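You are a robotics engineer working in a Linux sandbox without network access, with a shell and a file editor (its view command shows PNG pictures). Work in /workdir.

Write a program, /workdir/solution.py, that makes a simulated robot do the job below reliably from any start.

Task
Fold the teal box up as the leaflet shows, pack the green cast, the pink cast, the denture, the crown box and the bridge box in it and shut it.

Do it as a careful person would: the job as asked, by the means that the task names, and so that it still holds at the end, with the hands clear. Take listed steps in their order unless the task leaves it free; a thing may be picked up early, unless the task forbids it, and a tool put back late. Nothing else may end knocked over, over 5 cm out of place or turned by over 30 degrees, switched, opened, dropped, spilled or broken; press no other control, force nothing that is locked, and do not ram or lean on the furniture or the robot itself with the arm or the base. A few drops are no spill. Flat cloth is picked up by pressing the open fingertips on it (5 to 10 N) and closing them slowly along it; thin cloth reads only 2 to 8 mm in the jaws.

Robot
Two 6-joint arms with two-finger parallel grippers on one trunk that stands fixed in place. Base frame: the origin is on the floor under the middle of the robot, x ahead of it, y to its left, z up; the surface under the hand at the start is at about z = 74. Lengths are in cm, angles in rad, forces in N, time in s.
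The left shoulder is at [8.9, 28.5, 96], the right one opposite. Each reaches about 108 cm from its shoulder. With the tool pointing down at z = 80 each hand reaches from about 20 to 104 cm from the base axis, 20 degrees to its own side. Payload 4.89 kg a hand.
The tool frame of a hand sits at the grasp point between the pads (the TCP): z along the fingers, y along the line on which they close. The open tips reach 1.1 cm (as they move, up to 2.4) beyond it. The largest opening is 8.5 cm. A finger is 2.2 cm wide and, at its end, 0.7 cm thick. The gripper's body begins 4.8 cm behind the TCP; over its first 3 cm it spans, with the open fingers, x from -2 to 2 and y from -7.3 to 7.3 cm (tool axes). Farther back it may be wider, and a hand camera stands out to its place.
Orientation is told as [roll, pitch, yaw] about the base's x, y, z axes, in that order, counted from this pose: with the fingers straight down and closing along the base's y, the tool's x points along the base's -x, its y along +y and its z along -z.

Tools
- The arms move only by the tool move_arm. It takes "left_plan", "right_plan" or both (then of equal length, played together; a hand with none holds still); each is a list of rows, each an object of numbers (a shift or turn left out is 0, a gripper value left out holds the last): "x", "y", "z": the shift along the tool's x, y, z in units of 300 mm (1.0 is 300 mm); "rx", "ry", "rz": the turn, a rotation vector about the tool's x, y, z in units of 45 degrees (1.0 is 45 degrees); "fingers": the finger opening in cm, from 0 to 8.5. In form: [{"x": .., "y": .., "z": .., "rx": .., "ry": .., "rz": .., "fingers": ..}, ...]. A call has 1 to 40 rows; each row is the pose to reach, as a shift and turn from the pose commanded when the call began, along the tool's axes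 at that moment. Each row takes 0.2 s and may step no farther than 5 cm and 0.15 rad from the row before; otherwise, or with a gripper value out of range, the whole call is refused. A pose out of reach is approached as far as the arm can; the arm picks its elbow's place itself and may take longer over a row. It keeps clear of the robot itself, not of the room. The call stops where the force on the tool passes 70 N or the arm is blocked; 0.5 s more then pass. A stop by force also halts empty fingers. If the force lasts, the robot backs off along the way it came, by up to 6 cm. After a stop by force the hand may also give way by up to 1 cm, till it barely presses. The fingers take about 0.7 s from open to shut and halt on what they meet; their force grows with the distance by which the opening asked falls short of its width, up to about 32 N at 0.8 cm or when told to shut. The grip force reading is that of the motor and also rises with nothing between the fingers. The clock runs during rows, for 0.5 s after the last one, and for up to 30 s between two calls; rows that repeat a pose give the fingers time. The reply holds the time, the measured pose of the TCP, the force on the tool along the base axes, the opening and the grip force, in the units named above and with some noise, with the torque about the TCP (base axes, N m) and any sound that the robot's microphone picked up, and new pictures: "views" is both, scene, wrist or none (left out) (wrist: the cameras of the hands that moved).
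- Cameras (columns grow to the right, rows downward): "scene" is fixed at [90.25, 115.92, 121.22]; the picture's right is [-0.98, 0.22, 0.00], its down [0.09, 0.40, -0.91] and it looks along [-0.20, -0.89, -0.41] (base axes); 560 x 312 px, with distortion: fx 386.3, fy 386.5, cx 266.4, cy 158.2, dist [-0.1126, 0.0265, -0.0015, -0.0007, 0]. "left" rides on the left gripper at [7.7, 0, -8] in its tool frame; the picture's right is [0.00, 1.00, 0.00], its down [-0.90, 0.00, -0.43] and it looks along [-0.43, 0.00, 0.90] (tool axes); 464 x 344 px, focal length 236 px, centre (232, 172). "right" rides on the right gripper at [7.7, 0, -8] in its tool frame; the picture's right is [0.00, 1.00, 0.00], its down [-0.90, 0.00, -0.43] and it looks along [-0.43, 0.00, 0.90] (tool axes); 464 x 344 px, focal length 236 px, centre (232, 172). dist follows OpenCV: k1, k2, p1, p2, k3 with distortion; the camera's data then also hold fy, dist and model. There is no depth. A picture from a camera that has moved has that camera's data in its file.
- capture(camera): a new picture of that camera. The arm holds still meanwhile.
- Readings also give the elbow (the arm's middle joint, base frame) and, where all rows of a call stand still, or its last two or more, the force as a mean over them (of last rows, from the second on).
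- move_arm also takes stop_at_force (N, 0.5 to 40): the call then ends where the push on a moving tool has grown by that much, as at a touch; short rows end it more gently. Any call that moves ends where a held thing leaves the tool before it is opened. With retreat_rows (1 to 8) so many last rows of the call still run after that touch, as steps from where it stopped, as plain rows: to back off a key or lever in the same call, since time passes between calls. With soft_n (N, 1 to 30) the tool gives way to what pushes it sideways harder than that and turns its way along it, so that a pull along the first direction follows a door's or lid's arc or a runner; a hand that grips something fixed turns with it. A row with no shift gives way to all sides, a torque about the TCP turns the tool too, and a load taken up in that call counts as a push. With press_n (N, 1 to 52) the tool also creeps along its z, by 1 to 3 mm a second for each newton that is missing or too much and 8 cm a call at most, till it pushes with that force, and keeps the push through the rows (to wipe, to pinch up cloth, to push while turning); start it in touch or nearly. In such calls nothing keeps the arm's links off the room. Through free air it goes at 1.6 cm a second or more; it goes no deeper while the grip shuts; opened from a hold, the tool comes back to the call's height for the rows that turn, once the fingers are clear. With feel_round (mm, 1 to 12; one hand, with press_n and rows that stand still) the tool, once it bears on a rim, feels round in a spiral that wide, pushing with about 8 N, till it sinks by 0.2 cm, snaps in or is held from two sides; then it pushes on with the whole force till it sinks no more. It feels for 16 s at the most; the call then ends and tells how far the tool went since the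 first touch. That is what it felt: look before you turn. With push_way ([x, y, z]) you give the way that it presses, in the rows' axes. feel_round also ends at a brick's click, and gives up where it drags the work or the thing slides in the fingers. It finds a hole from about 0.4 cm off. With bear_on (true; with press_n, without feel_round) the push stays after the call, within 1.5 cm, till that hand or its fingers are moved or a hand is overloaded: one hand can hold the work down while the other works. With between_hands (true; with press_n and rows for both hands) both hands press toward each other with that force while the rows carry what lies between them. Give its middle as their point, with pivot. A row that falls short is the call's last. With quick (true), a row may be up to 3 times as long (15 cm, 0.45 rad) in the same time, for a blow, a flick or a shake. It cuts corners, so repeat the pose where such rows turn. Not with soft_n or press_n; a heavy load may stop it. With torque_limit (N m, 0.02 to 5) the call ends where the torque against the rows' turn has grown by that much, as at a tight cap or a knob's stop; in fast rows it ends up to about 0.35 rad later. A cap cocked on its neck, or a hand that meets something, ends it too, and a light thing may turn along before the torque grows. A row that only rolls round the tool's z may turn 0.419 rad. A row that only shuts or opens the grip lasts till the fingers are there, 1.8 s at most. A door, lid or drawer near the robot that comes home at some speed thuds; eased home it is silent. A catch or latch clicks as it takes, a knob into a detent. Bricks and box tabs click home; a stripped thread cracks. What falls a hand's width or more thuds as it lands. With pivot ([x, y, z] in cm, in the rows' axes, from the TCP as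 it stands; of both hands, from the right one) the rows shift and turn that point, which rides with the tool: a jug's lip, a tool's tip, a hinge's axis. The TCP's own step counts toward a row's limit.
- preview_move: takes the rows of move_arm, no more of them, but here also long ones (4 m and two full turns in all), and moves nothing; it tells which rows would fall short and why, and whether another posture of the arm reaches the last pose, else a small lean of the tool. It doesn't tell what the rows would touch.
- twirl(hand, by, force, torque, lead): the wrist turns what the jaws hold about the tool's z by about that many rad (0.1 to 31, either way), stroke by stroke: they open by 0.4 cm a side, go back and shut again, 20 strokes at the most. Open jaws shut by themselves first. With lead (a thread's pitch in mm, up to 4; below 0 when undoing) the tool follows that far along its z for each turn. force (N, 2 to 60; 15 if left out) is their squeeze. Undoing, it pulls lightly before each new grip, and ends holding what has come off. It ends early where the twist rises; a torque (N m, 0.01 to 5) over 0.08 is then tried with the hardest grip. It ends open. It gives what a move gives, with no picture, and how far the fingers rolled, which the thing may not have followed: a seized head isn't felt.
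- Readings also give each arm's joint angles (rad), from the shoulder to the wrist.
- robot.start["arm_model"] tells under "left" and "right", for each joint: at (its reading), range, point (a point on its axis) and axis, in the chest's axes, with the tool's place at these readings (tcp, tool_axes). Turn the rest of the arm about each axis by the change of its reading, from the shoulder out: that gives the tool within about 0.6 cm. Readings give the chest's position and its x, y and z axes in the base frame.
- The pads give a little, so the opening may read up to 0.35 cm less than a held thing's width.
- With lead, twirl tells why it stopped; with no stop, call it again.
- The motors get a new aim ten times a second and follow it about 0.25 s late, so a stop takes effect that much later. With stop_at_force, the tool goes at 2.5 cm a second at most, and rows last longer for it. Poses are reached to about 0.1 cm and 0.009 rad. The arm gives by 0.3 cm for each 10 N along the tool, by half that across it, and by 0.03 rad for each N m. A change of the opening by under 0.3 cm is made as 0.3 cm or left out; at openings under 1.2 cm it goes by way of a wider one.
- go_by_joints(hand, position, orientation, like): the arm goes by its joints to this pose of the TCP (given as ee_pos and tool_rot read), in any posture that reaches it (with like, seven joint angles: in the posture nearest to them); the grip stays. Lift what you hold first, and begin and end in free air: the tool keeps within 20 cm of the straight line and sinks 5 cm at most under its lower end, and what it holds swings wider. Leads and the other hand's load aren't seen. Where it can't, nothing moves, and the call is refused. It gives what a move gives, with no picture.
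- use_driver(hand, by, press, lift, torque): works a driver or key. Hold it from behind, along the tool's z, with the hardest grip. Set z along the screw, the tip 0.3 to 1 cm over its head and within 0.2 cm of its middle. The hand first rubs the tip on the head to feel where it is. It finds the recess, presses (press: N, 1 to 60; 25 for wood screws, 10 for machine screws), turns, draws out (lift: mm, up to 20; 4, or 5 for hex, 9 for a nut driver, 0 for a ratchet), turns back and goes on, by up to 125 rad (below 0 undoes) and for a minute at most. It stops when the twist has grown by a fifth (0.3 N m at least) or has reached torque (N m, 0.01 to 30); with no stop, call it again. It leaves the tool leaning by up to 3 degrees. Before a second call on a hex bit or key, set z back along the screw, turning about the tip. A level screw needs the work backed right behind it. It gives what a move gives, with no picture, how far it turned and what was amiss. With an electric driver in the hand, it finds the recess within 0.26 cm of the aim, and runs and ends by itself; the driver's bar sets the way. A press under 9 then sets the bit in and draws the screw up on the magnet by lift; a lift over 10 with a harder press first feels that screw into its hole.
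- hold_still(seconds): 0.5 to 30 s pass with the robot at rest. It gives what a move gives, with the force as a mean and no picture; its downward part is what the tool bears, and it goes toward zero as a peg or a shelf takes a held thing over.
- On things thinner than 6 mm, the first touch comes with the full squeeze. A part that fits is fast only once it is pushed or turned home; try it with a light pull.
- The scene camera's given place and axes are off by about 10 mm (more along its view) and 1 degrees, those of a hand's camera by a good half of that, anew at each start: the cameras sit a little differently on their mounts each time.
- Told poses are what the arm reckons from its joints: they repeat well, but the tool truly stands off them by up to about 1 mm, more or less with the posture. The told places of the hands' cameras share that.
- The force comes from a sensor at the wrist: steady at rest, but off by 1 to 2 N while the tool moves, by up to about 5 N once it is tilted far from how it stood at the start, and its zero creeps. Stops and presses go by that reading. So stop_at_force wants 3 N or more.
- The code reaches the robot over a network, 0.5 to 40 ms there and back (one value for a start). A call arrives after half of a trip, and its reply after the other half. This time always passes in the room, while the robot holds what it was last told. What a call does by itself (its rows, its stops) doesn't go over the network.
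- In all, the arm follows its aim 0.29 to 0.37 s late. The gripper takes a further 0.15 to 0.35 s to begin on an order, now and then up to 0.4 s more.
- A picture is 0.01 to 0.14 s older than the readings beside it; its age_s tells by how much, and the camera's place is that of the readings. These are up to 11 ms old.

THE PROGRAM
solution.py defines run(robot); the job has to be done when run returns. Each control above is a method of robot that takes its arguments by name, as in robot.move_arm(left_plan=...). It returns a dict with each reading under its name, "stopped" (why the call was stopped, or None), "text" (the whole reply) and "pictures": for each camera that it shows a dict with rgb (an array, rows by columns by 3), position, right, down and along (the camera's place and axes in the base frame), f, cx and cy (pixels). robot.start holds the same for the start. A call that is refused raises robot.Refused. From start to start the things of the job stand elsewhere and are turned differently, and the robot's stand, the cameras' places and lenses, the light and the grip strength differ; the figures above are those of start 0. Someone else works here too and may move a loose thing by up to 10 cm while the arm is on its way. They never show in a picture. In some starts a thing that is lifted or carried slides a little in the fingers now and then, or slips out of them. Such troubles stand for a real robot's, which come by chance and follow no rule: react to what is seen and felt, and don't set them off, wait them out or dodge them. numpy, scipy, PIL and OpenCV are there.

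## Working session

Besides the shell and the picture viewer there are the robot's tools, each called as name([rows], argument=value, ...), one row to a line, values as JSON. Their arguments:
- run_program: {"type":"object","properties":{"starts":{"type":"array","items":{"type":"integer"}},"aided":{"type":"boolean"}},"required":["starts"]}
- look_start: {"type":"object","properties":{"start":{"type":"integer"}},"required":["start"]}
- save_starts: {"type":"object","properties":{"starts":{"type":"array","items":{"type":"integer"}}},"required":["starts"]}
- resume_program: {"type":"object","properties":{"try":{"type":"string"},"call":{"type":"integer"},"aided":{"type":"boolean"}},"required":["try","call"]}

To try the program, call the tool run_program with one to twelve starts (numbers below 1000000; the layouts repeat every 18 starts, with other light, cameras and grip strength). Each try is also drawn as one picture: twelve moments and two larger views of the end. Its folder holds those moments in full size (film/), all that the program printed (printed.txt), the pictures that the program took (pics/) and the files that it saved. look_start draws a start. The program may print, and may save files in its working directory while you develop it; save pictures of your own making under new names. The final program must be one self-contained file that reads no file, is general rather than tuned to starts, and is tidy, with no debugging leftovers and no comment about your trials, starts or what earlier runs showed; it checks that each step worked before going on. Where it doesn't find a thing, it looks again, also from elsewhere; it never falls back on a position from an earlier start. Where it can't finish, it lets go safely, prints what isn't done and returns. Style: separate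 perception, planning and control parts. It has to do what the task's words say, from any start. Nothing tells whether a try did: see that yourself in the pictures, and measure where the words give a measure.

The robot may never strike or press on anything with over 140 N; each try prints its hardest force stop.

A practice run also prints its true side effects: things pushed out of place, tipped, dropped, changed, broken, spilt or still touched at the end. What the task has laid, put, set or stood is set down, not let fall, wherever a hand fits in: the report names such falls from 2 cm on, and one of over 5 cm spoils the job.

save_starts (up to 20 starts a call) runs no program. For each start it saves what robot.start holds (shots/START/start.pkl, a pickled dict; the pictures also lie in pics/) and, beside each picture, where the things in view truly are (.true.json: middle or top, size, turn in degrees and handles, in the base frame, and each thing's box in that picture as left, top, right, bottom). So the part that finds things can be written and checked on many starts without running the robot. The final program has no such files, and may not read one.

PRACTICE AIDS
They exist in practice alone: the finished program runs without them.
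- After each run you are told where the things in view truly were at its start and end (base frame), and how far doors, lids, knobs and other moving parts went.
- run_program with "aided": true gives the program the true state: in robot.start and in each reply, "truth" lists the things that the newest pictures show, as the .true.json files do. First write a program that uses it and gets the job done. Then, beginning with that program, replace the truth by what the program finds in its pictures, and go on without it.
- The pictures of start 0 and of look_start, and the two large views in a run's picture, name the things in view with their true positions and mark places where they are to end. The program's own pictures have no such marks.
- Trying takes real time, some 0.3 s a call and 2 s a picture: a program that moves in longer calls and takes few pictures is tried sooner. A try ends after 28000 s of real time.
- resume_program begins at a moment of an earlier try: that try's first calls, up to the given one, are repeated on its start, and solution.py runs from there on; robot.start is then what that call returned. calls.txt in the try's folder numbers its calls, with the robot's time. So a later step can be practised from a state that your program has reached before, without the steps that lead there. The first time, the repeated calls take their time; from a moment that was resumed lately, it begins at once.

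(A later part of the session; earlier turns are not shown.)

```bash
cd /workdir; ls dev dev/src; wc -l dev/src/*.py; cat dev/build.py; cat dev/u1.py dev/h.py dev/aid.py
```

```text
dev:
aid.py
build.py
chk1.py
chk2.py
chk3.py
chk4.py
chk5.py
chk6.py
chk7.py
e1.py
e2.py
e3.py
e4.py
e5.py
e6.py
e7.py
fold.py
fold2.py
h.py
kin.py
layout.py
lib.py
lib0.py
map.npy
mg.py
mosaic.py
mounts.pkl
p2.py
p3.py
pack.py
q1.py
q2.py
q3.py
q4.py
q5.py
q6.py
q7.py
q8.py
q9.py
rect.py
src
src_old1
t1.py
t10.py
t11.py
t12.py
t13.py
t2.py
t3.py
t4.py
t5.py
t6.py
t7.py
t8.py
t9.py
tabs.py
u1.py
zoom.py

dev/src:
a_geometry.py
b_perception.py
c_planning.py
d_control.py
e_lookout.py
f_job.py
  327 dev/src/a_geometry.py
  373 dev/src/b_perception.py
  610 dev/src/c_planning.py
  142 dev/src/d_control.py
  101 dev/src/e_lookout.py
  429 dev/src/f_job.py
 1982 total
"""python3 dev/build.py [tail files...]: concatenates dev/src/*.py (+ tails) into solution.py"""
import sys,glob
parts=[open(f).read().rstrip('\n') for f in sorted(glob.glob('/workdir/dev/src/*.py'))+['/workdir/dev/'+t for t in sys.argv[1:]]]
s='\n\n\n'.join(parts)+'\n'
compile(s,'solution.py','exec')
open('/workdir/solution.py','w').write(s)
print(len(s.splitlines()),'lines')
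def run(robot):
    job=dev_job(robot)
    try:
        job.make_room(); mark(job,'room')
    except Exception: traceback.print_exc(file=__import__('sys').stdout)
    print('.\n'*40)
# ---- dev harness: logs perception against the truth, saves views ----
import os,time,traceback
LOG=[]; CFG=dict(box_truth=False,verbose=False)
def truth_thing(T,name):
    t=T.get(name); return None if t is None else Thing(name,*t['centre'][:2],t['foot_top_z'][0],t['yaw'])
def save(tag,views,**k):
    with open('log.pkl','ab') as f: pickle.dump(dict(tag=tag,views=[v.raw for v in views],mounts={h:m.copy() for h,m in views[0].mounts.items()} if views else None,**k),f)
def stamp(s): return f"[{s.hands.robot.n} t={s.hands.reply.get('time_s',0):.0f}]"
def angs(a): return ' '.join(f'{SH[n]}={a[n]:.0f}' for n in SH if abs(a.get(n,0))>.6)
class DevLookout(Lookout):
    def view(s,hand):
        p=s.hands.picture(hand); T=things(s.hands.robot.last); s.hands.robot.T.update(T)
        v=View(hand,p,s.hands.where(hand),s.hands.opening(hand),s.mounts)
        v.raw=(hand,{k:p[k] for k in('rgb','position','right','down','along','f','cx','cy')},s.hands.where(hand),s.hands.opening(hand),T); return v
    def boxerr(s,tag,views,**k):
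        T={}
        for v in views: T.update(v.raw[4])
        if 'teal box' not in T: print(stamp(s),tag,'box',np.round([s.box.x,s.box.y,s.box.yaw],1),angs(s.box.angles)); save(tag,views,box=vars(s.box),**k); return
        F=true_box({'truth':list(T.values())}); d=inverse(F)@s.box.frame; A=dict(s.hands.robot.ang)
        print(stamp(s),tag,f'box {F[0,3]:.1f},{F[1,3]:.1f},{yaw_of(F):.1f} err {d[0,3]:.2f},{d[1,3]:.2f},{yaw_of(d):.1f}','| true',angs(A),'| seen',angs({n:s.box.angles[n] for n in k.get('ranges') or ()}))
        save(tag,views,box=vars(s.box),true=(F[0,3],F[1,3],yaw_of(F),A),**k)
        if CFG['box_truth'] and tag=='look': s.box=Box(F[0,3],F[1,3],yaw_of(F),{n:a for n,a in A.items() if abs(a)>1.5 or n in s.box.angles})
    def calibrate(s,views):
        super().calibrate(views); s.boxerr('calib',views); print('   mounts',*s.mounts.values())
    def follow_blank(s,hands,expected):
        s.kept=[]; old=s.view; s.view=lambda h:(s.kept.append(old(h)),s.kept[-1])[1]
        super().follow_blank(hands,expected); del s.view; print('   expected',np.round([expected.x,expected.y,expected.yaw],1),list(hands),end=' '); s.boxerr('blank',s.kept)
    def look_at_box(s,ranges=None):
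        before=vars(s.box); views=super().look_at_box(ranges); s.boxerr('look',views,ranges=ranges,before=before); return views
    def spot(s,name,views):
        ok=super().spot(name,views); T={}
        for v in views: T.update(v.raw[4])
        t=truth_thing(T,name); o=f'{stamp(s)} spot {name} {len(views)}v'
        if t: o+=f" true {t.x:.1f},{t.y:.1f},{t.z:.1f},{t.yaw:.0f} tilt {T[name]['tilt']}"
        if ok:
            f=s.things[name]; o+=(f' err {f.x-t.x:.2f},{f.y-t.y:.2f},{wrap(f.yaw-t.yaw,KINDS[name].symmetry):.0f}' if t else f' at {f.x:.1f},{f.y:.1f},{f.yaw:.0f}')+f' m{f.misfit:.2f}'
            if is_inside(f,s.box): d=inverse(packed_frame(name,s.box))@(t or f).frame; o+=f' inbox {d[0,3]:.2f},{d[1,3]:.2f},{wrap(yaw_of(d),KINDS[name].symmetry):.0f}'
        else: o+=' NOT FOUND'
        print(o)
        if len(views)==1: save('spot',views,name=name,box=vars(s.box))
        return ok
class DevCarrier(Carrier):
    def inhand(s,tag,name,tr):
        v=s.lookout.view(tr.hand); T=v.raw[4]; o=f'{stamp(s)}   {tag} {tr.hand[0]} gap {s.hands.opening(tr.hand):.2f}'
        if name in T: o+=f" intool {np.round(apply(inverse(s.hands.where(tr.hand)),T[name]['centre']),2)} yaw {wrap(T[name]['yaw']-yaw_of(s.hands.where(tr.hand))):.0f} tilt {T[name]['tilt']}"
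        print(o); save(tag,[v],name=name)
    def carry(s,name,tr):
        s.inhand('taken',name,tr); ok=super().carry(name,tr); s.inhand('carried' if ok else 'LOST',name,tr); return ok
    def take(s,tr):
        ok=super().take(tr)
        if not ok: print(stamp(s),'TAKE FAILED',s.hands.opening(tr.hand),np.round((s.hands.where(tr.hand)-tr.take)[:3,3],2))
        return ok
    def set_down(s,tr):
        ok=super().set_down(tr); print(stamp(s),f'  down {(s.hands.where(tr.hand)-tr.leave)[2,3]:.2f}'); return ok
class DevFolder(Folder):
    def work(s,step=SLOW,**ways):
        super().work(step,**ways)
        if CFG['verbose']: rep(s.hands,s.lookout.box.frame,'     w',list(ways))
def dev_job(robot,n=0,state=None):
    robot=Counted(robot,n); robot.T={}
    job=Job(robot); job.lookout=DevLookout(job.hands); job.carrier=DevCarrier(job.hands,job.lookout); job.folder=DevFolder(job.hands,job.lookout)
    if state:
        L=job.lookout; L.mounts.update({h:np.array(m) for h,m in state['mounts'].items()}); L.box=Box(**state['box']); L.bench=Bench(*map(np.array,state['bench'])); L.things={t['name']:Thing(**t) for t in state['things']}
        job.hands.aim={h:np.array(a) for h,a in state['aim'].items()}; job.hands.gap=dict(state['gap']); job.hands.clicks=state['clicks']; robot.ang=dict(state['ang'])
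    return job
def mark(job,tag):
    import json
    L=job.lookout; H=job.hands
    st=dict(n=H.robot.n,tag=tag,mounts={h:m.tolist() for h,m in L.mounts.items()},box=vars(L.box),bench=[L.bench.top.tolist(),L.bench.leaflet.tolist()],things=[vars(t) for t in L.things.values()],aim={h:a.tolist() for h,a in H.aim.items()},gap=H.gap,clicks=H.clicks,ang=H.robot.ang)
    with open('marks.jsonl','a') as f: f.write(json.dumps(st,default=float)+'\n')
    print(stamp(job),'==== MARK',tag,time.strftime('%H:%M:%S'))
# ---- dev aids ----
import pickle
np.set_printoptions(suppress=True,linewidth=220,precision=2)
SH={'left side':'LS','right side':'RS','left front ear':'LFE','right front ear':'RFE','left back ear':'LBE','right back ear':'RBE','front wall':'FW','wall top':'WT','inner wall':'IW','back wall':'BW','lid':'LID','flap':'FLAP','left wing':'LW','right wing':'RW'}
def tname(n): return 'teal box '+{'flap':'lid flap','left wing':'left lid wing','right wing':'right lid wing'}.get(n,n)
def things(r):
    t=r.get('truth') or []
    if isinstance(t,dict): t=t.get('things',t)
    return {x['name']:x for x in t}
class Counted:
    def __init__(s,robot,n=0): s.r=robot; s.n=n; s.start=robot.start; s.Refused=robot.Refused; s.last=robot.start; s.ang={}
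    def __getattr__(s,k):
        f=getattr(s.r,k)
        def g(**a):
            r=f(**a); s.n+=1
            if k!='preview_move':
                s.last=r; T=things(r)
                s.ang.update({n:T[tname(n)]['now'] for n in SH if tname(n) in T})
                if r.get('heard'): print('   HEARD',s.n,r['heard'])
                if r.get('stopped'): print('   STOPPED',s.n,r['stopped'])
            return r
        return g
def true_box(r):
    T=things(r); b=T['teal box']; ang={n:T[tname(n)]['now'] for n in SH if tname(n) in T}
    P=[((0,0,.15),b['centre'])]
    for n in ang:
        p=PANELS[n]; q=p.parent; ok=True
        while q!='floor':
            ok&=q in ang; q=PANELS[q].parent
        if ok and 'wing' not in n: P.append((apply(panel_pose(p.parent,ang),vec(*p.crease,.15)),T[tname(n)]['pivot']))
    A=np.array([a for a,_ in P],float); B=np.array([a for _,a in P],float)
    s=least_squares(lambda v:np.r_[(apply(flat_pose(v[0],v[1],74,v[2]),A)-B)[:,:2].ravel(),.1*wrap(v[2]-b['yaw'])],[*b['centre'][:2],b['yaw']])
    return flat_pose(s.x[0],s.x[1],74,s.x[2])
def rep(H,box,tag,hands=('left','right'),names=None):
    r=H.robot.last; T=things(r); o=f"[{H.robot.n}] {tag} t={H.reply.get('time_s',0):.0f}"
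    if 'teal box' in T:
        d=inverse(box)@true_box(r); o+=f" box {d[0,3]:.2f},{d[1,3]:.2f},{yaw_of(d):.1f} z{T['teal box']['centre'][2]} tl{T['teal box']['tilt']}"
    for h in hands:
        t=apply(inverse(box)@H.where(h),(0,0,tip_reach(min(8.5,H.opening(h)))))
        o+=f" |{h[0]} {np.round(t,2)} F{np.round(box[:3,:3].T@H.force(h),1)} M{np.round(box[:3,:3].T@np.array(H.reply[h+'_moment'])*100)} g{H.opening(h):.2f}"
    o+=' | '+' '.join(f"{SH[n]}={T[tname(n)]['now']:.0f}" for n in (names or SH) if tname(n) in T and (names or abs(T[tname(n)]['now'])>.6))
    print(o)
def placed(box,way): return [(None if p is None else box@p,g) for p,g in way]
def raised(w,dz): return (shifted(w[0],dz*Z),w[1])
```

```bash
cd /workdir; cat dev/src/a_geometry.py
```

```text
"""Fold a mailer box from its flat blank, pack five dental things in it and shut it.

Lengths are in cm, forces in N and angles in degrees unless a name says otherwise.
Poses are 4 x 4 matrices.  The box frame lies on the table under the middle of the box's floor,
with x toward its right side, y toward its lid and z up.
"""
import re
from dataclasses import dataclass, field, replace
from functools import cached_property

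import cv2
import numpy as np
from scipy.ndimage import binary_dilation, distance_transform_edt, label, map_coordinates, maximum_filter1d
from scipy.optimize import least_squares
from scipy.spatial.transform import Rotation

# ======================================================================================
# Geometry
# ======================================================================================

X, Y, Z = np.eye(3)
SIDE = {"left": -1, "right": 1}
OTHER = {"left": "right", "right": "left"}
ARM_BASE = {"left": np.array([6.0, 42.0, 0.0]), "right": np.array([6.0, -42.0, 0.0])}
TABLE = 74.0


class Failure(Exception):
    """A step did not work and could not be put right."""


def vec(*values):
    return np.array(values, float)


def unit(v):
    return np.asarray(v, float) / np.linalg.norm(v)


def sin(degrees):
    return np.sin(np.radians(degrees))


def cos(degrees):
    return np.cos(np.radians(degrees))


def wrap(degrees, period=360.0):
    return (degrees + period / 2) % period - period / 2


def heading(degrees):
    return vec(cos(degrees), sin(degrees), 0)


def bearing(v):
    return np.degrees(np.arctan2(v[1], v[0]))


def rotation_of(vector):
    return cv2.Rodrigues(np.asarray(vector, float))[0]


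def turn(axis, degrees):
    return rotation_of(unit(axis) * np.radians(degrees))


def pose(position=(0, 0, 0), rotation=None):
    matrix = np.eye(4)
    matrix[:3, 3] = position
    if rotation is not None:
        matrix[:3, :3] = rotation
    return matrix


def flat_pose(x, y, z, yaw):
    return pose((x, y, z), turn(Z, yaw))


def yaw_of(matrix):
    return bearing(matrix[:3, 0])


def inverse(matrix):
    return pose(-matrix[:3, :3].T @ matrix[:3, 3], matrix[:3, :3].T)


def apply(matrix, points):
    return np.asarray(points, float) @ matrix[:3, :3].T + matrix[:3, 3]


def shifted(matrix, shift):
    return pose(matrix[:3, 3] + shift, matrix[:3, :3])


def turn_about(point, axis, degrees):
    rotation = turn(axis, degrees)
    return pose(np.asarray(point, float) - rotation @ point, rotation)


def turn_between(a, b):
    """The rotation vector (rad, outer axes) that takes pose a's axes to pose b's."""
    return Rotation.from_matrix(b[:3, :3] @ a[:3, :3].T).as_rotvec()


def is_near(a, b):
    return np.linalg.norm((a - b)[:3, 3]) < 2.5 and np.linalg.norm(turn_between(a, b)) < 0.2


def blend(a, b, share):
    rotation = rotation_of(turn_between(a, b) * share) @ a[:3, :3]
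    return pose(a[:3, 3] + (b[:3, 3] - a[:3, 3]) * share, rotation)


def steps(first, last, size):
    """Values from first to last, both included, at most size apart."""
    return np.linspace(first, last, int(np.ceil(abs(last - first) / size - 1e-9)) + 1)


def both_halves(half):
    """An outline that is symmetric about the y axis, from its right half."""
    return tuple(half) + tuple((-x, y) for x, y in reversed(half))


def at_height(points, height):
    return np.column_stack([points, np.full(len(points), height)])


def hull(points):
    """The convex outline round points, seen from above; it runs anticlockwise."""
    return cv2.convexHull(np.asarray(points, np.float32)[:, :2].copy())[:, 0].astype(float)


def clearance(outline, points):
    """How far points lie outside a convex outline, seen from above; negative inside."""
    sides = np.roll(outline, -1, axis=0) - outline
    offsets = np.asarray(points, float)[..., None, :2] - outline
    depth = ((offsets[..., 0] * sides[:, 1] - offsets[..., 1] * sides[:, 0]) / np.hypot(*sides.T)).max(axis=-1)
    shares = np.clip((offsets * sides).sum(axis=-1) / (sides ** 2).sum(axis=1), 0, 1)
    return np.where(depth > 0, np.linalg.norm(offsets - shares[..., None] * sides, axis=-1).min(axis=-1), depth)


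def excess(values, limit):
    return np.maximum(np.asarray(values) - limit, 0)


# ---- The gripper ----

WIDE_OPEN = 8.5
FINGER_HALF_WIDTH = 1.1
PAD_THICKNESS = 0.7
CAMERA_PLACE = vec(7.7, 0, -8)


def tip_reach(gap):
    """How far the fingertips reach beyond the TCP; they swing forward as they close."""
    return np.sqrt(5.75 ** 2 - (gap / 2 - 0.55) ** 2) - 3.3


def tool_axes(camera, lean=0.0, toward=None):
    """Fingers down, the camera on the given side, the wrist leaning toward a level direction."""
    x = unit(camera)
    upright = np.column_stack([x, np.cross(-Z, x), -Z])
    return turn(np.cross(Z, x if toward is None else toward), lean) @ upright


def tool_at(point, axes, local):
    """The tool pose that puts a point given in the tool frame at a place."""
    return pose(np.asarray(point, float) - axes @ np.asarray(local, float), axes)


def tips_at(point, axes, gap):
    return tool_at(point, axes, (0, 0, tip_reach(gap)))


def tips_against(point, normal, axes, gap):
    """The tool pose in which the fingertips just touch a plane, their middle facing the point."""
    corners = np.array([(x * FINGER_HALF_WIDTH, y * (gap / 2 + back), -rise)
                        for x in (-1, 1) for y in (-1, 1)
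                        for back, rise in ((PAD_THICKNESS, 0.0), (1.2, 0.7))])
    stand_off = np.max(-(corners @ axes.T) @ normal)
    return tips_at(np.asarray(point, float) + stand_off * normal, axes, gap)


# ---- The box ----

CARD = 0.3


@dataclass(frozen=True)
class Panel:
    """A piece of the blank: its outline and its crease, as they lie in the flat blank."""
    parent: str
    crease: tuple
    outward: tuple
    outline: tuple


def make_panels():
    panels = {
        "floor": Panel("", (0, 0), (0, 0), both_halves([(9.65, -8.15), (9.65, 8.15)])),
        "front wall": Panel("floor", (0, -8.15), (0, -1),
                            both_halves([(9.75, -13.7), (9.75, -8.15)])),
        "wall top": Panel("front wall", (0, -13.7), (0, -1),
                          both_halves([(9.3, -14.35), (9.3, -13.7)])),
        "inner wall": Panel("wall top", (0, -14.35), (0, -1), both_halves(
            [(3.6, -19.5), (3.9, -19.8), (6.8, -19.8), (7.1, -19.5), (9.0, -19.5), (9.3, -14.35)])),
        "back wall": Panel("floor", (0, 8.15), (0, 1), both_halves([(9.55, 8.15), (9.55, 13.65)])),
        "lid": Panel("back wall", (0, 13.65), (0, 1), both_halves([(9.2, 13.65), (9.2, 28.85)])),
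        "flap": Panel("lid", (0, 28.85), (0, 1), both_halves([(8.65, 28.85), (7.45, 33.4)])),
    }
    for name, s in SIDE.items():
        def mirrored(points):
            return tuple((s * x, y) for x, y in points)

        panels[f"{name} side"] = Panel("floor", (s * 9.65, 0), (s, 0), mirrored(
            [(9.65, -8.0), (15.05, -8.0), (15.05, 8.0), (9.65, 8.0)]))
        for end, e in (("front", -1), ("back", 1)):
            panels[f"{name} {end} ear"] = Panel(f"{name} side", (s * 12.4, e * 7.85), (0, e), mirrored(
                [(9.95, e * 7.85), (14.85, e * 7.85), (14.85, e * 11.8), (13.85, e * 13.75),
                 (9.95, e * 13.75)]))
        panels[f"{name} wing"] = Panel("lid", (s * 9.2, 21.3), (s, 0), mirrored(
            [(9.2, 14.25), (9.9, 14.4), (10.9, 15.05), (11.9, 16.15), (12.8, 17.7), (13.65, 19.5),
             (13.65, 26.5), (9.2, 28.25)]))
    return panels


PANELS = make_panels()


def panel_pose(name, angles):
    """Where a panel's points of the flat blank go when the creases stand at these angles."""
    panel = PANELS[name]
    if not panel.parent:
        return np.eye(4)
    fold = turn_about(vec(*panel.crease, CARD / 2), np.cross(vec(*panel.outward, 0), Z),
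                      angles.get(name, 0.0))
    return panel_pose(panel.parent, angles) @ fold


def panel_poses(angles):
    """As panel_pose, for all panels."""
    poses = {"floor": np.eye(4)}
    for name, panel in list(PANELS.items())[1:]:
        axis = (panel.outward[1], -panel.outward[0], 0)
        poses[name] = poses[panel.parent] @ turn_about(vec(*panel.crease, CARD / 2), axis, angles.get(name, 0.0))
    return poses


@dataclass(frozen=True)
class Box:
    """Where the box is and how far its creases are folded."""
    x: float
    y: float
    yaw: float
    angles: dict = field(default_factory=dict)

    @property
    def frame(self):
        return flat_pose(self.x, self.y, TABLE, self.yaw)

    def folded(self, angles):
        return replace(self, angles={**self.angles, **angles})


# ---- The things to pack ----

@dataclass(frozen=True)
class Grip:
    """How a thing is held: the direction of closing and the fingertips' place, in its own frame."""
    across: float
    offset: float
    width: float
    height: float


@dataclass(frozen=True)
class Kind:
    """A thing's colour, corners and grips, and its place in the box, which suits the first grip."""
    hue: float
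    corners: np.ndarray
    symmetry: int
    grips: tuple
    place: tuple


def solid(*layers):
    return np.vstack([at_height(both_halves(half), z) for heights, half in layers for z in heights])


CAST = solid(((0.0, 1.0), [(2.5, 2.9), (3.3, 1.7), (2.3, -1.5), (0.0, -2.9)]),
             ((1.9,), [(3.05, 2.6), (3.05, 1.5), (2.2, -1.3), (0.8, -2.5)]),
             ((2.5,), [(2.7, 2.3), (2.7, 1.2), (2.0, -1.1), (0.7, -2.2)]))
DENTURE = solid(((0.2, 1.1), [(3.15, 2.75), (3.1, 1.2), (2.6, -0.7), (1.8, -2.0), (0.7, -2.75)]))
CAST_GRIPS = (Grip(90, 0.0, 5.0, 1.35), Grip(0, 1.2, 6.6, 0.6))
KINDS = {
    "green cast": Kind(125, CAST, 360, CAST_GRIPS, (-0.7, 4.1, 107)),
    "pink cast": Kind(27, CAST, 360, CAST_GRIPS, (4.7, 2.6, -31)),
    "denture": Kind(-12, DENTURE, 360, (Grip(0, 1.2, 6.25, 0.9), Grip(90, 0.0, 5.5, 0.5)), (-2.5, -3.4, 178)),
    "crown box": Kind(-12, solid(((0.0, 2.2), [(2.1, 2.1), (2.1, -2.1)])), 90,
                      (Grip(0, 0.0, 4.2, 1.1),), (-6.3, 1.6, 90)),
    "bridge box": Kind(238, solid(((0.0, 2.2), [(2.9, 1.9), (2.9, -1.9)])), 180,
                       (Grip(90, 0.0, 3.8, 1.1), Grip(0, 0.0, 5.8, 0.6)), (4.4, -3.3, -89)),
}


@dataclass(frozen=True)
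class Thing:
    """Where a thing stands, and by how much its outline differed from the pictures."""
    name: str
    x: float
    y: float
    z: float
    yaw: float
    misfit: float = 0.0

    @property
    def frame(self):
        return flat_pose(self.x, self.y, self.z, self.yaw)

    @property
    def place(self):
        return vec(self.x, self.y, self.z)

    @property
    def corners(self):
        return apply(self.frame, KINDS[self.name].corners)
```

```bash
cd /workdir; cat dev/src/b_perception.py
```

```text
# ======================================================================================
# Perception
# ======================================================================================

MOUNT_PLAY = vec(0.5, 0.5, 1.2, 0.6, 0.6, 0.6)


class View:
    """A picture from a hand's camera."""

    def __init__(self, hand, picture, tool, gap, mounts):
        self.hand, self.mounts = hand, mounts
        self.rgb = np.asarray(picture["rgb"], np.float32)
        self.focal, self.centre = picture["f"], vec(picture["cx"], picture["cy"]) - 0.5
        self.told = pose(picture["position"], np.column_stack([picture[k] for k in ("right", "down", "along")]))
        red, green, blue = self.rgb.transpose(2, 0, 1)
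        self.cyan = np.minimum(green, blue + 0.15 * green) - red
        self.teal = (self.cyan > 0.3 * np.maximum(green, blue) + 3) & (green > 0.7 * blue)
        self.clear = ~self.cover(self._finger_shapes(tool, gap), np.zeros(6))

    @cached_property
    def tint(self):
        """Each pixel's colour against the table's white, as a complex number: its angle is the hue."""
        smooth = cv2.GaussianBlur(self.rgb, (0, 0), 0.8)
        red, green, blue = np.log(smooth + 8).transpose(2, 0, 1)
        tint, light = (red - green) + 1j * (green - blue), smooth.max(axis=2)
        white = tint[self.clear & ~self.teal & (light < 250) & (light > 0.7 * np.percentile(light, 90))]
        if len(white) > 1500:
            tint -= np.median(white.real) + 1j * np.median(white.imag)
        return np.where(smooth.min(axis=2) < 240, tint, 0)

    @staticmethod
    def _finger_shapes(tool, gap):
        sections = ((0.6, 1.7, -0.5, 1.3), (-0.8, 1.7, -0.5, 1.9), (-3.6, 1.7, -0.5, 2.0),
                    (-4.2, 2.5, -0.7, 3.6), (-6.5, 2.5, -1.5, 3.6))
        rings = [[(x * half, s * (gap / 2 + y), tip_reach(gap) + z) for x in (-1, 1) for y in (inner, outer)]
                 for s in (-1, 1) for z, half, inner, outer in sections]
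        return [apply(tool, rings[k] + rings[k + 1]) for k in range(len(rings) - 1) if (k + 1) % len(sections)]

    def camera(self, mount=None):
        mount = self.mounts[self.hand] if mount is None else mount
        return self.told @ pose(mount[:3], rotation_of(np.radians(mount[3:])))

    def project(self, points, mount=None):
        local = apply(inverse(self.camera(mount)), points)
        return self.centre + self.focal * local[..., :2] / np.maximum(local[..., 2:], 0.5)

    def trace(self, pixels, height):
        """Where the rays through these pixels reach a height."""
        camera = self.camera()
        flat = (np.asarray(pixels, float) - self.centre) / self.focal
        rays = flat @ camera[:3, :2].T + camera[:3, 2]
        return camera[:3, 3] + rays * (height - camera[2, 3]) / np.minimum(rays[..., 2:], -0.05)

    def cover(self, shapes, mount=None):
        """The pixels that convex shapes, given by their corners, take up."""
        mask = np.zeros(self.rgb.shape[:2], np.uint8)
        for corners in shapes:
            outline = cv2.convexHull(np.round(8 * self.project(corners, mount)).astype(np.int32))
            cv2.fillConvexPoly(mask, outline, 1, shift=3)
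        return mask > 0

    def read(self, image, pixels):
        """An image's values at pixels; NaN outside the picture and on the fingers."""
        image = np.where(self.clear, image, np.nan).astype(np.float32)
        return map_coordinates(image, np.moveaxis(pixels[..., ::-1], -1, 0), order=1, cval=np.nan)


# ---- Fitting outlines ----

def outline_samples(corners, spacing):
    """Points along a closed outline of 2-D corners, and the outward normals there."""
    corners = np.asarray(corners, float)
    sense = np.sign(cv2.contourArea(corners.astype(np.float32), oriented=True))
    points, normals = [], []
    for a, b in zip(corners, np.roll(corners, -1, axis=0)):
        count = int(np.linalg.norm(b - a) / spacing + 0.5)
        points += [a + (b - a) * (k + 0.5) / count for k in range(count)]
        normals += [sense * unit((b - a)[::-1] * (1, -1))] * count
    return np.array(points), np.array(normals)


def find_steps(view, image, pixels, normals, reach, least):
    """How far along its normal from each pixel an image's values fall off; NaN where they don't."""
    offsets = np.arange(-reach - 2, reach + 2.1, 0.5)
    profiles = view.read(image, pixels[:, None] + offsets[:, None] * normals[:, None])
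    falls = np.nan_to_num(profiles[:, :-8] - profiles[:, 8:]) * (1 - 0.3 * np.abs(offsets[4:-4]) / reach)
    around = falls.argmax(axis=1)[:, None] + np.arange(9)
    step = np.take_along_axis(profiles, around, axis=1)
    inner, outer = step[:, :2].max(axis=1), step[:, -2:].min(axis=1)
    shares = np.clip((step - outer[:, None]) / np.maximum(inner - outer, 1e-6)[:, None], 0, 1)
    places = offsets[around[:, 0]] + 0.5 * shares.sum(axis=1) - 0.25
    return np.where((inner - outer > least) & (outer < 0.5 * inner), places, np.nan)


# ---- The box ----

PANEL_SAMPLES = {name: outline_samples(panel.outline, 0.7) for name, panel in PANELS.items()}


def box_shapes(box, heights=(0.0, CARD)):
    poses = panel_poses(box.angles)
    return [apply(box.frame @ poses[name], np.vstack([at_height(panel.outline, z) for z in heights]))
            for name, panel in PANELS.items()]


@dataclass
class Edges:
    """Points on the box's outline in one view, and where the picture shows them."""
    view: View
    points: dict
    normals: np.ndarray
    seen: np.ndarray

    def misfit(self, box, mount=None):
        poses = panel_poses(box.angles)
        points = np.vstack([apply(poses[name], part) for name, part in self.points.items()])
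        return np.sum((self.view.project(apply(box.frame, points), mount) - self.seen) * self.normals, axis=1)


def find_box_edges(view, box, reach):
    """Looks for the box's outline within some pixels of where it is expected."""
    poses, hidden = panel_poses(box.angles), view.cover(box_shapes(box))
    points, normals, seen = {}, [], []
    for name, (flat, outward) in PANEL_SAMPLES.items():
        placed = box.frame @ poses[name]
        face = CARD if apply(inverse(placed), view.camera()[:3, 3])[2] > CARD / 2 else 0.0
        local = at_height(flat, face)
        pixels = view.project(apply(placed, local))
        along = view.project(apply(placed, at_height(flat + 0.1 * outward[:, ::-1] * (-1, 1), face))) - pixels
        beyond = view.project(apply(placed, at_height(flat + 0.1 * outward, face))) - pixels
        normal = along[:, ::-1] * (1, -1) / np.maximum(np.linalg.norm(along, axis=1, keepdims=True), 1e-9)
        spread = np.sum(normal * beyond, axis=1)
        normal *= np.sign(spread)[:, None]
        free = view.read(hidden, pixels[:, None] + vec(3, 5)[:, None] * normal[:, None]).max(axis=1) == 0
        places = find_steps(view, np.maximum(view.cyan, 0), pixels, normal, reach, 10)
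        keep = free & (np.abs(spread) > 0.05) & np.isfinite(places)
        points[name] = local[keep]
        normals.append(normal[keep])
        seen.append((pixels + places[:, None] * normal)[keep])
    return Edges(view, points, np.vstack(normals), np.vstack(seen))


def search_box(views, guess, reach, turn_reach):
    """The best of a grid of places round a guess, judged by teal inside the outline and none outside."""
    shifts, turns = steps(-reach, reach, 1.0 + reach / 12), steps(-turn_reach, turn_reach, 5)
    grid = np.stack(np.meshgrid(shifts, shifts, [0.0]), axis=-1).reshape(-1, 1, 3)
    scores = np.zeros((len(turns), len(grid)))
    for view in views:
        teal = cv2.blur(np.where(view.clear, 2.0 * view.teal - 1, 0).astype(np.float32), (5, 5))
        inside, outside = outline_probes(view, guess)
        for row, change in enumerate(turns):
            frame = replace(guess, yaw=guess.yaw + change).frame
            for points, sign in ((inside, 1), (outside, -1)):
                u, v = np.moveaxis(view.project(apply(frame, points) + grid).astype(np.float32), -1, 0)
                scores[row] += sign * cv2.remap(teal, u, v, cv2.INTER_NEAREST).sum(axis=1)
    row, column = np.unravel_index(scores.argmax(), scores.shape)
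    return replace(guess, x=guess.x + grid[column, 0, 0], y=guess.y + grid[column, 0, 1], yaw=guess.yaw + turns[row])


def outline_probes(view, box):
    """Points in the box frame that lie just inside and just outside its outline, seen from a view."""
    eye, cell = apply(inverse(box.frame), view.camera()[:3, 3]), 0.5
    shadow = np.zeros((240, 240), np.uint8)
    for shape in box_shapes(box, (CARD,)):
        rays = apply(inverse(box.frame), shape) - eye
        cast = eye[:2] - rays[:, :2] * eye[2] / np.minimum(rays[:, 2:], -1.0)
        cv2.fillPoly(shadow, [np.round(cast / cell + 120).astype(np.int32)], 1)
    depth = cell * (distance_transform_edt(shadow) - distance_transform_edt(1 - shadow))
    rings = [np.argwhere(np.abs(depth - level) < 0.3)[:, ::-1] for level in (1.5, -1.5)]
    return [at_height((ring[np.linspace(0, len(ring) - 1, 120).astype(int)] - 120) * cell, 0.0) for ring in rings]


def fit_box(views, guess, free=()):
    """Fits the box's place and the angles of some creases; also tells how well the outline agrees."""
    def state(values):
        return Box(*values[:3], {**guess.angles, **dict(zip(free, values[3:]))})

    first = values = vec(guess.x, guess.y, guess.yaw, *(guess.angles.get(name, 0.0) for name in free))
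    for reach in (12, 8, 5, 3, 3):
        edges = [find_box_edges(view, state(values), reach) for view in views]
        values = least_squares(
            lambda v: np.concatenate([e.misfit(state(v)) for e in edges] + [0.02 * (v - first)]),
            values, loss="cauchy", f_scale=reach / 5, max_nfev=8).x
    return state(values)


def search_angle(views, box, name, angles):
    """The box with one crease at the angle at which its outline covers the teal pixels best."""
    def agreement(angle):
        shapes = box_shapes(box.folded({name: angle}))
        return sum((2.0 * view.teal[view.cover(shapes) & view.clear] - 1).sum() for view in views)

    return box.folded({name: max(angles, key=agreement)})


def calibrate(mounts, sightings):
    """Fits how the cameras sit on their mounts to views of the blank: a list of (box, views)."""
    hands = list(SIDE)
    values = np.concatenate([mounts[hand] for hand in hands] + [(b.x, b.y, b.yaw) for b, _ in sightings])

    def boxes(v):
        return [Box(*row) for row in v[12:].reshape(-1, 3)]

    def misfit(v):
        return np.concatenate([e.misfit(boxes(v)[k], v[6 * hands.index(e.view.hand):][:6]) for k, e in edges]
                              + [v[:12] / np.tile(MOUNT_PLAY, 2)])

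    for reach in (12, 8, 4, 3, 3):
        edges = [(k, find_box_edges(view, box, reach))
                 for k, (box, (_, views)) in enumerate(zip(boxes(values), sightings)) for view in views]
        values = least_squares(misfit, values, loss="soft_l1", f_scale=reach / 5, max_nfev=8).x
        mounts.update(zip(hands, values[:12].reshape(2, 6)))
    return boxes(values)


def find_blank(views):
    """The flat blank: the largest teal patch on the table."""
    cells = table_cells(1.0)
    votes = np.array([view.read(view.teal, view.project(cells)) for view in views])
    patch = np.nansum(votes, axis=0) > np.maximum(0.6 * np.isfinite(votes).sum(axis=0), 1)
    labels, count = label(patch)
    areas = np.bincount(labels[patch], minlength=1)
    if areas.max() < 500:
        return None
    x, y, _ = cells[labels == areas.argmax()].mean(axis=0)
    return search_box(views, Box(x, y, 0.0), 12, 180)


def table_cells(size):
    """A grid over the part of the table's plane that matters."""
    x, y = np.meshgrid(np.arange(10, 135, size), np.arange(-65, 90, size), indexing="ij")
    return np.dstack([x, y, np.full_like(x, TABLE)])


# ---- The table and the leaflet ----

@dataclass(frozen=True)
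class Bench:
    """The table's top and the leaflet's footprint, as convex outlines in the base frame."""
    top: np.ndarray
    leaflet: np.ndarray


def table_votes(views, cells, near):
    """For each cell: 1 where the views show the table's colour there, -1 where they don't."""
    votes = []
    for view in views:
        pixels = view.project(cells)
        light = view.read(view.rgb.max(axis=2), pixels)
        sample = light[near & np.isfinite(light) & (view.read(view.teal, pixels) == 0)]
        if len(sample) > 100:
            votes.append(np.clip(8 * (light / np.percentile(sample, 80) - 0.74), -1, 1)
                         * (1 - view.read(view.teal, pixels)))
    return np.nansum(votes, axis=0) / np.maximum(np.isfinite(votes).sum(axis=0), 1)


def find_table(views, blank):
    """The rectangle that takes in the most of the table's colour."""
    cells = table_cells(0.5)
    middle = apply(blank.frame, (0, 7, 0))
    votes = table_votes(views, cells, np.linalg.norm(cells - middle, axis=2) < 45).ravel()
    best = (-np.inf, None)
    for direction in steps(0, 89, 1):
        axes = turn(Z, direction)[:2, :2]
        index = np.round((cells - middle)[..., :2].reshape(-1, 2) @ axes + 150).astype(int).clip(0, 299)
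        sums = np.bincount(index @ (300, 1), votes, 300 * 300).reshape(300, 300)
        bounds = np.array([(135, 165), (135, 165)])
        for axis in (0, 1, 0, 1):
            running = np.cumsum(np.take(sums, range(*bounds[1 - axis]), axis=1 - axis).sum(axis=1 - axis))
            bounds[axis] = running[:150].argmin() + 1, 150 + running[150:].argmax() + 1
        (a, b), (c, d) = bounds
        corners = middle[:2] + (np.array([(a, c), (b, c), (b, d), (a, d)]) - 150.5) @ axes.T
        best = max(best, (sums[a:b, c:d].sum(), corners), key=lambda pair: pair[0])
    return hull(best[1])


def find_leaflet(views, blank):
    """The outline under the leaflet, from its lowest row of teal pictures; None if none is seen."""
    points = np.concatenate([table_cells(1.0).reshape(-1, 3) + height * Z for height in steps(3, 7, 0.5)])
    hits, sightings = np.zeros(len(points)), np.zeros(len(points))
    for view in views:
        on_blank = binary_dilation(view.cover(box_shapes(blank)), iterations=3)
        seen = view.read(np.where(on_blank, np.nan, view.teal), view.project(points))
        hits, sightings = hits + (seen > 0.5), sightings + np.isfinite(seen)
    row = points[(hits >= 4) & (hits >= 0.8 * sightings), :2]
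    if len(row) < 20:
        return None
    near = row
    for width in (10, 5, 3):
        middle = near.mean(axis=0)
        along, back = np.linalg.svd(near - middle, full_matrices=False)[2]
        near = row[np.abs((row - middle) @ back) < width]
    back *= np.sign((middle - (blank.x, blank.y)) @ back)
    first, last = np.percentile((near - middle) @ along, (1, 99)) + (-5.5, 5.5)
    return hull(middle + np.array([(first, -3.5), (last, -3.5), (last, 16), (first, 16)]) @ (along, back))


# ---- The things to pack ----

COMPASS = np.array([heading(direction)[:2] for direction in range(0, 360, 10)])


@dataclass(frozen=True)
class Blob:
    """A coloured patch, traced down to a level: how far it reaches in each direction (NaN: hidden)."""
    eye: np.ndarray
    middle: np.ndarray
    extent: np.ndarray


def find_blobs(view, hue, level, others=()):
    """The patches of a hue that have about the size of the things, leaving out known other things."""
    hidden = ~view.clear | view.cover([thing.corners for thing in others])
    coloured = (np.abs(view.tint) > 0.11) & (np.abs(wrap(np.angle(view.tint, deg=True) - hue)) < 24) & ~hidden
    coloured = cv2.morphologyEx(coloured.astype(np.uint8), cv2.MORPH_CLOSE, np.ones((3, 3), np.uint8))
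    doubtful = binary_dilation(hidden, iterations=3, border_value=1)
    blobs = []
    for contour in cv2.findContours(coloured, cv2.RETR_EXTERNAL, cv2.CHAIN_APPROX_NONE)[0]:
        if len(contour) < 40:
            continue
        pixels = contour[:, 0]
        whole = cv2.fillConvexPoly(np.zeros_like(coloured), cv2.convexHull(contour), 1) > 0
        if abs(wrap(np.angle(view.tint[whole & ~view.teal & ~hidden].sum(), deg=True) - hue)) > 19:
            continue
        points = view.trace(pixels, level)[:, :2]
        reach = points @ COMPASS.T
        column, row = pixels[reach.argmax(axis=0)].T
        extent = reach.max(axis=0)
        widths = extent + np.roll(extent, len(COMPASS) // 2)
        if widths.min() > 2 and widths.max() < 13 and doubtful[row, column].mean() < 0.45:
            blobs.append(Blob(view.camera()[:3, 3], (points.min(axis=0) + points.max(axis=0)) / 2,
                              np.where(doubtful[row, column], np.nan, extent)))
    return blobs


def fit_thing(name, blobs, level):
    """The place and turn at which a thing's outline agrees best with its blobs."""
    kind, yaws = KINDS[name], np.arange(0, KINDS[name].symmetry, 1.5)
    turned = (kind.corners[:, :2] @ (1, 1j)) * np.exp(1j * np.radians(yaws))[:, None]
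    turned = np.dstack([turned.real, turned.imag])
    seen = np.concatenate([blob.extent for blob in blobs])
    known = np.isfinite(seen)
    terms = np.tile(np.column_stack([COMPASS, np.ones(len(COMPASS))]), (len(blobs), 1))[known]
    places = np.tile(blobs[0].middle, (len(yaws), 1))
    for _ in range(3):
        expected = []
        for blob in blobs:
            scale = (blob.eye[2] - level) / (blob.eye[2] - level - kind.corners[:, 2:])
            cast = blob.eye[:2] + (places[:, None] + turned - blob.eye[:2]) * scale
            expected.append((cast @ COMPASS.T).max(axis=1))
        gaps = (seen - np.hstack(expected))[:, known]
        change = gaps @ np.linalg.pinv(terms).T
        places += change[:, :2]
    misfits = np.hypot((gaps - change @ terms.T).std(axis=1), 0.4 * change[:, 2])
    best = misfits.argmin()
    return Thing(name, *places[best], level, yaws[best], misfits[best])


def find_things(views, name, level=TABLE, others=()):
    """All sightings of a thing, the most convincing first."""
    hue = KINDS[name].hue
    blobs = [blob for view in views for blob in find_blobs(view, hue, level, others)]
    sightings, groups = [(fit_thing(name, [blob], level), blob) for blob in blobs], []
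    for thing, blob in sorted(sightings, key=lambda pair: pair[0].misfit):
        group = next((g for first, g in groups if np.linalg.norm(first.place - thing.place) < 2.5), None)
        if group is None:
            groups.append((thing, [blob]))
        elif thing.misfit < 0.3:
            group.append(blob)
    rivals = [other for other, kind in KINDS.items() if kind.hue == hue]
    best = [min((fit_thing(rival, group, level) for rival in rivals), key=lambda t: t.misfit) for _, group in groups]
    return sorted((thing for thing in best if thing.name == name), key=lambda thing: thing.misfit)
```

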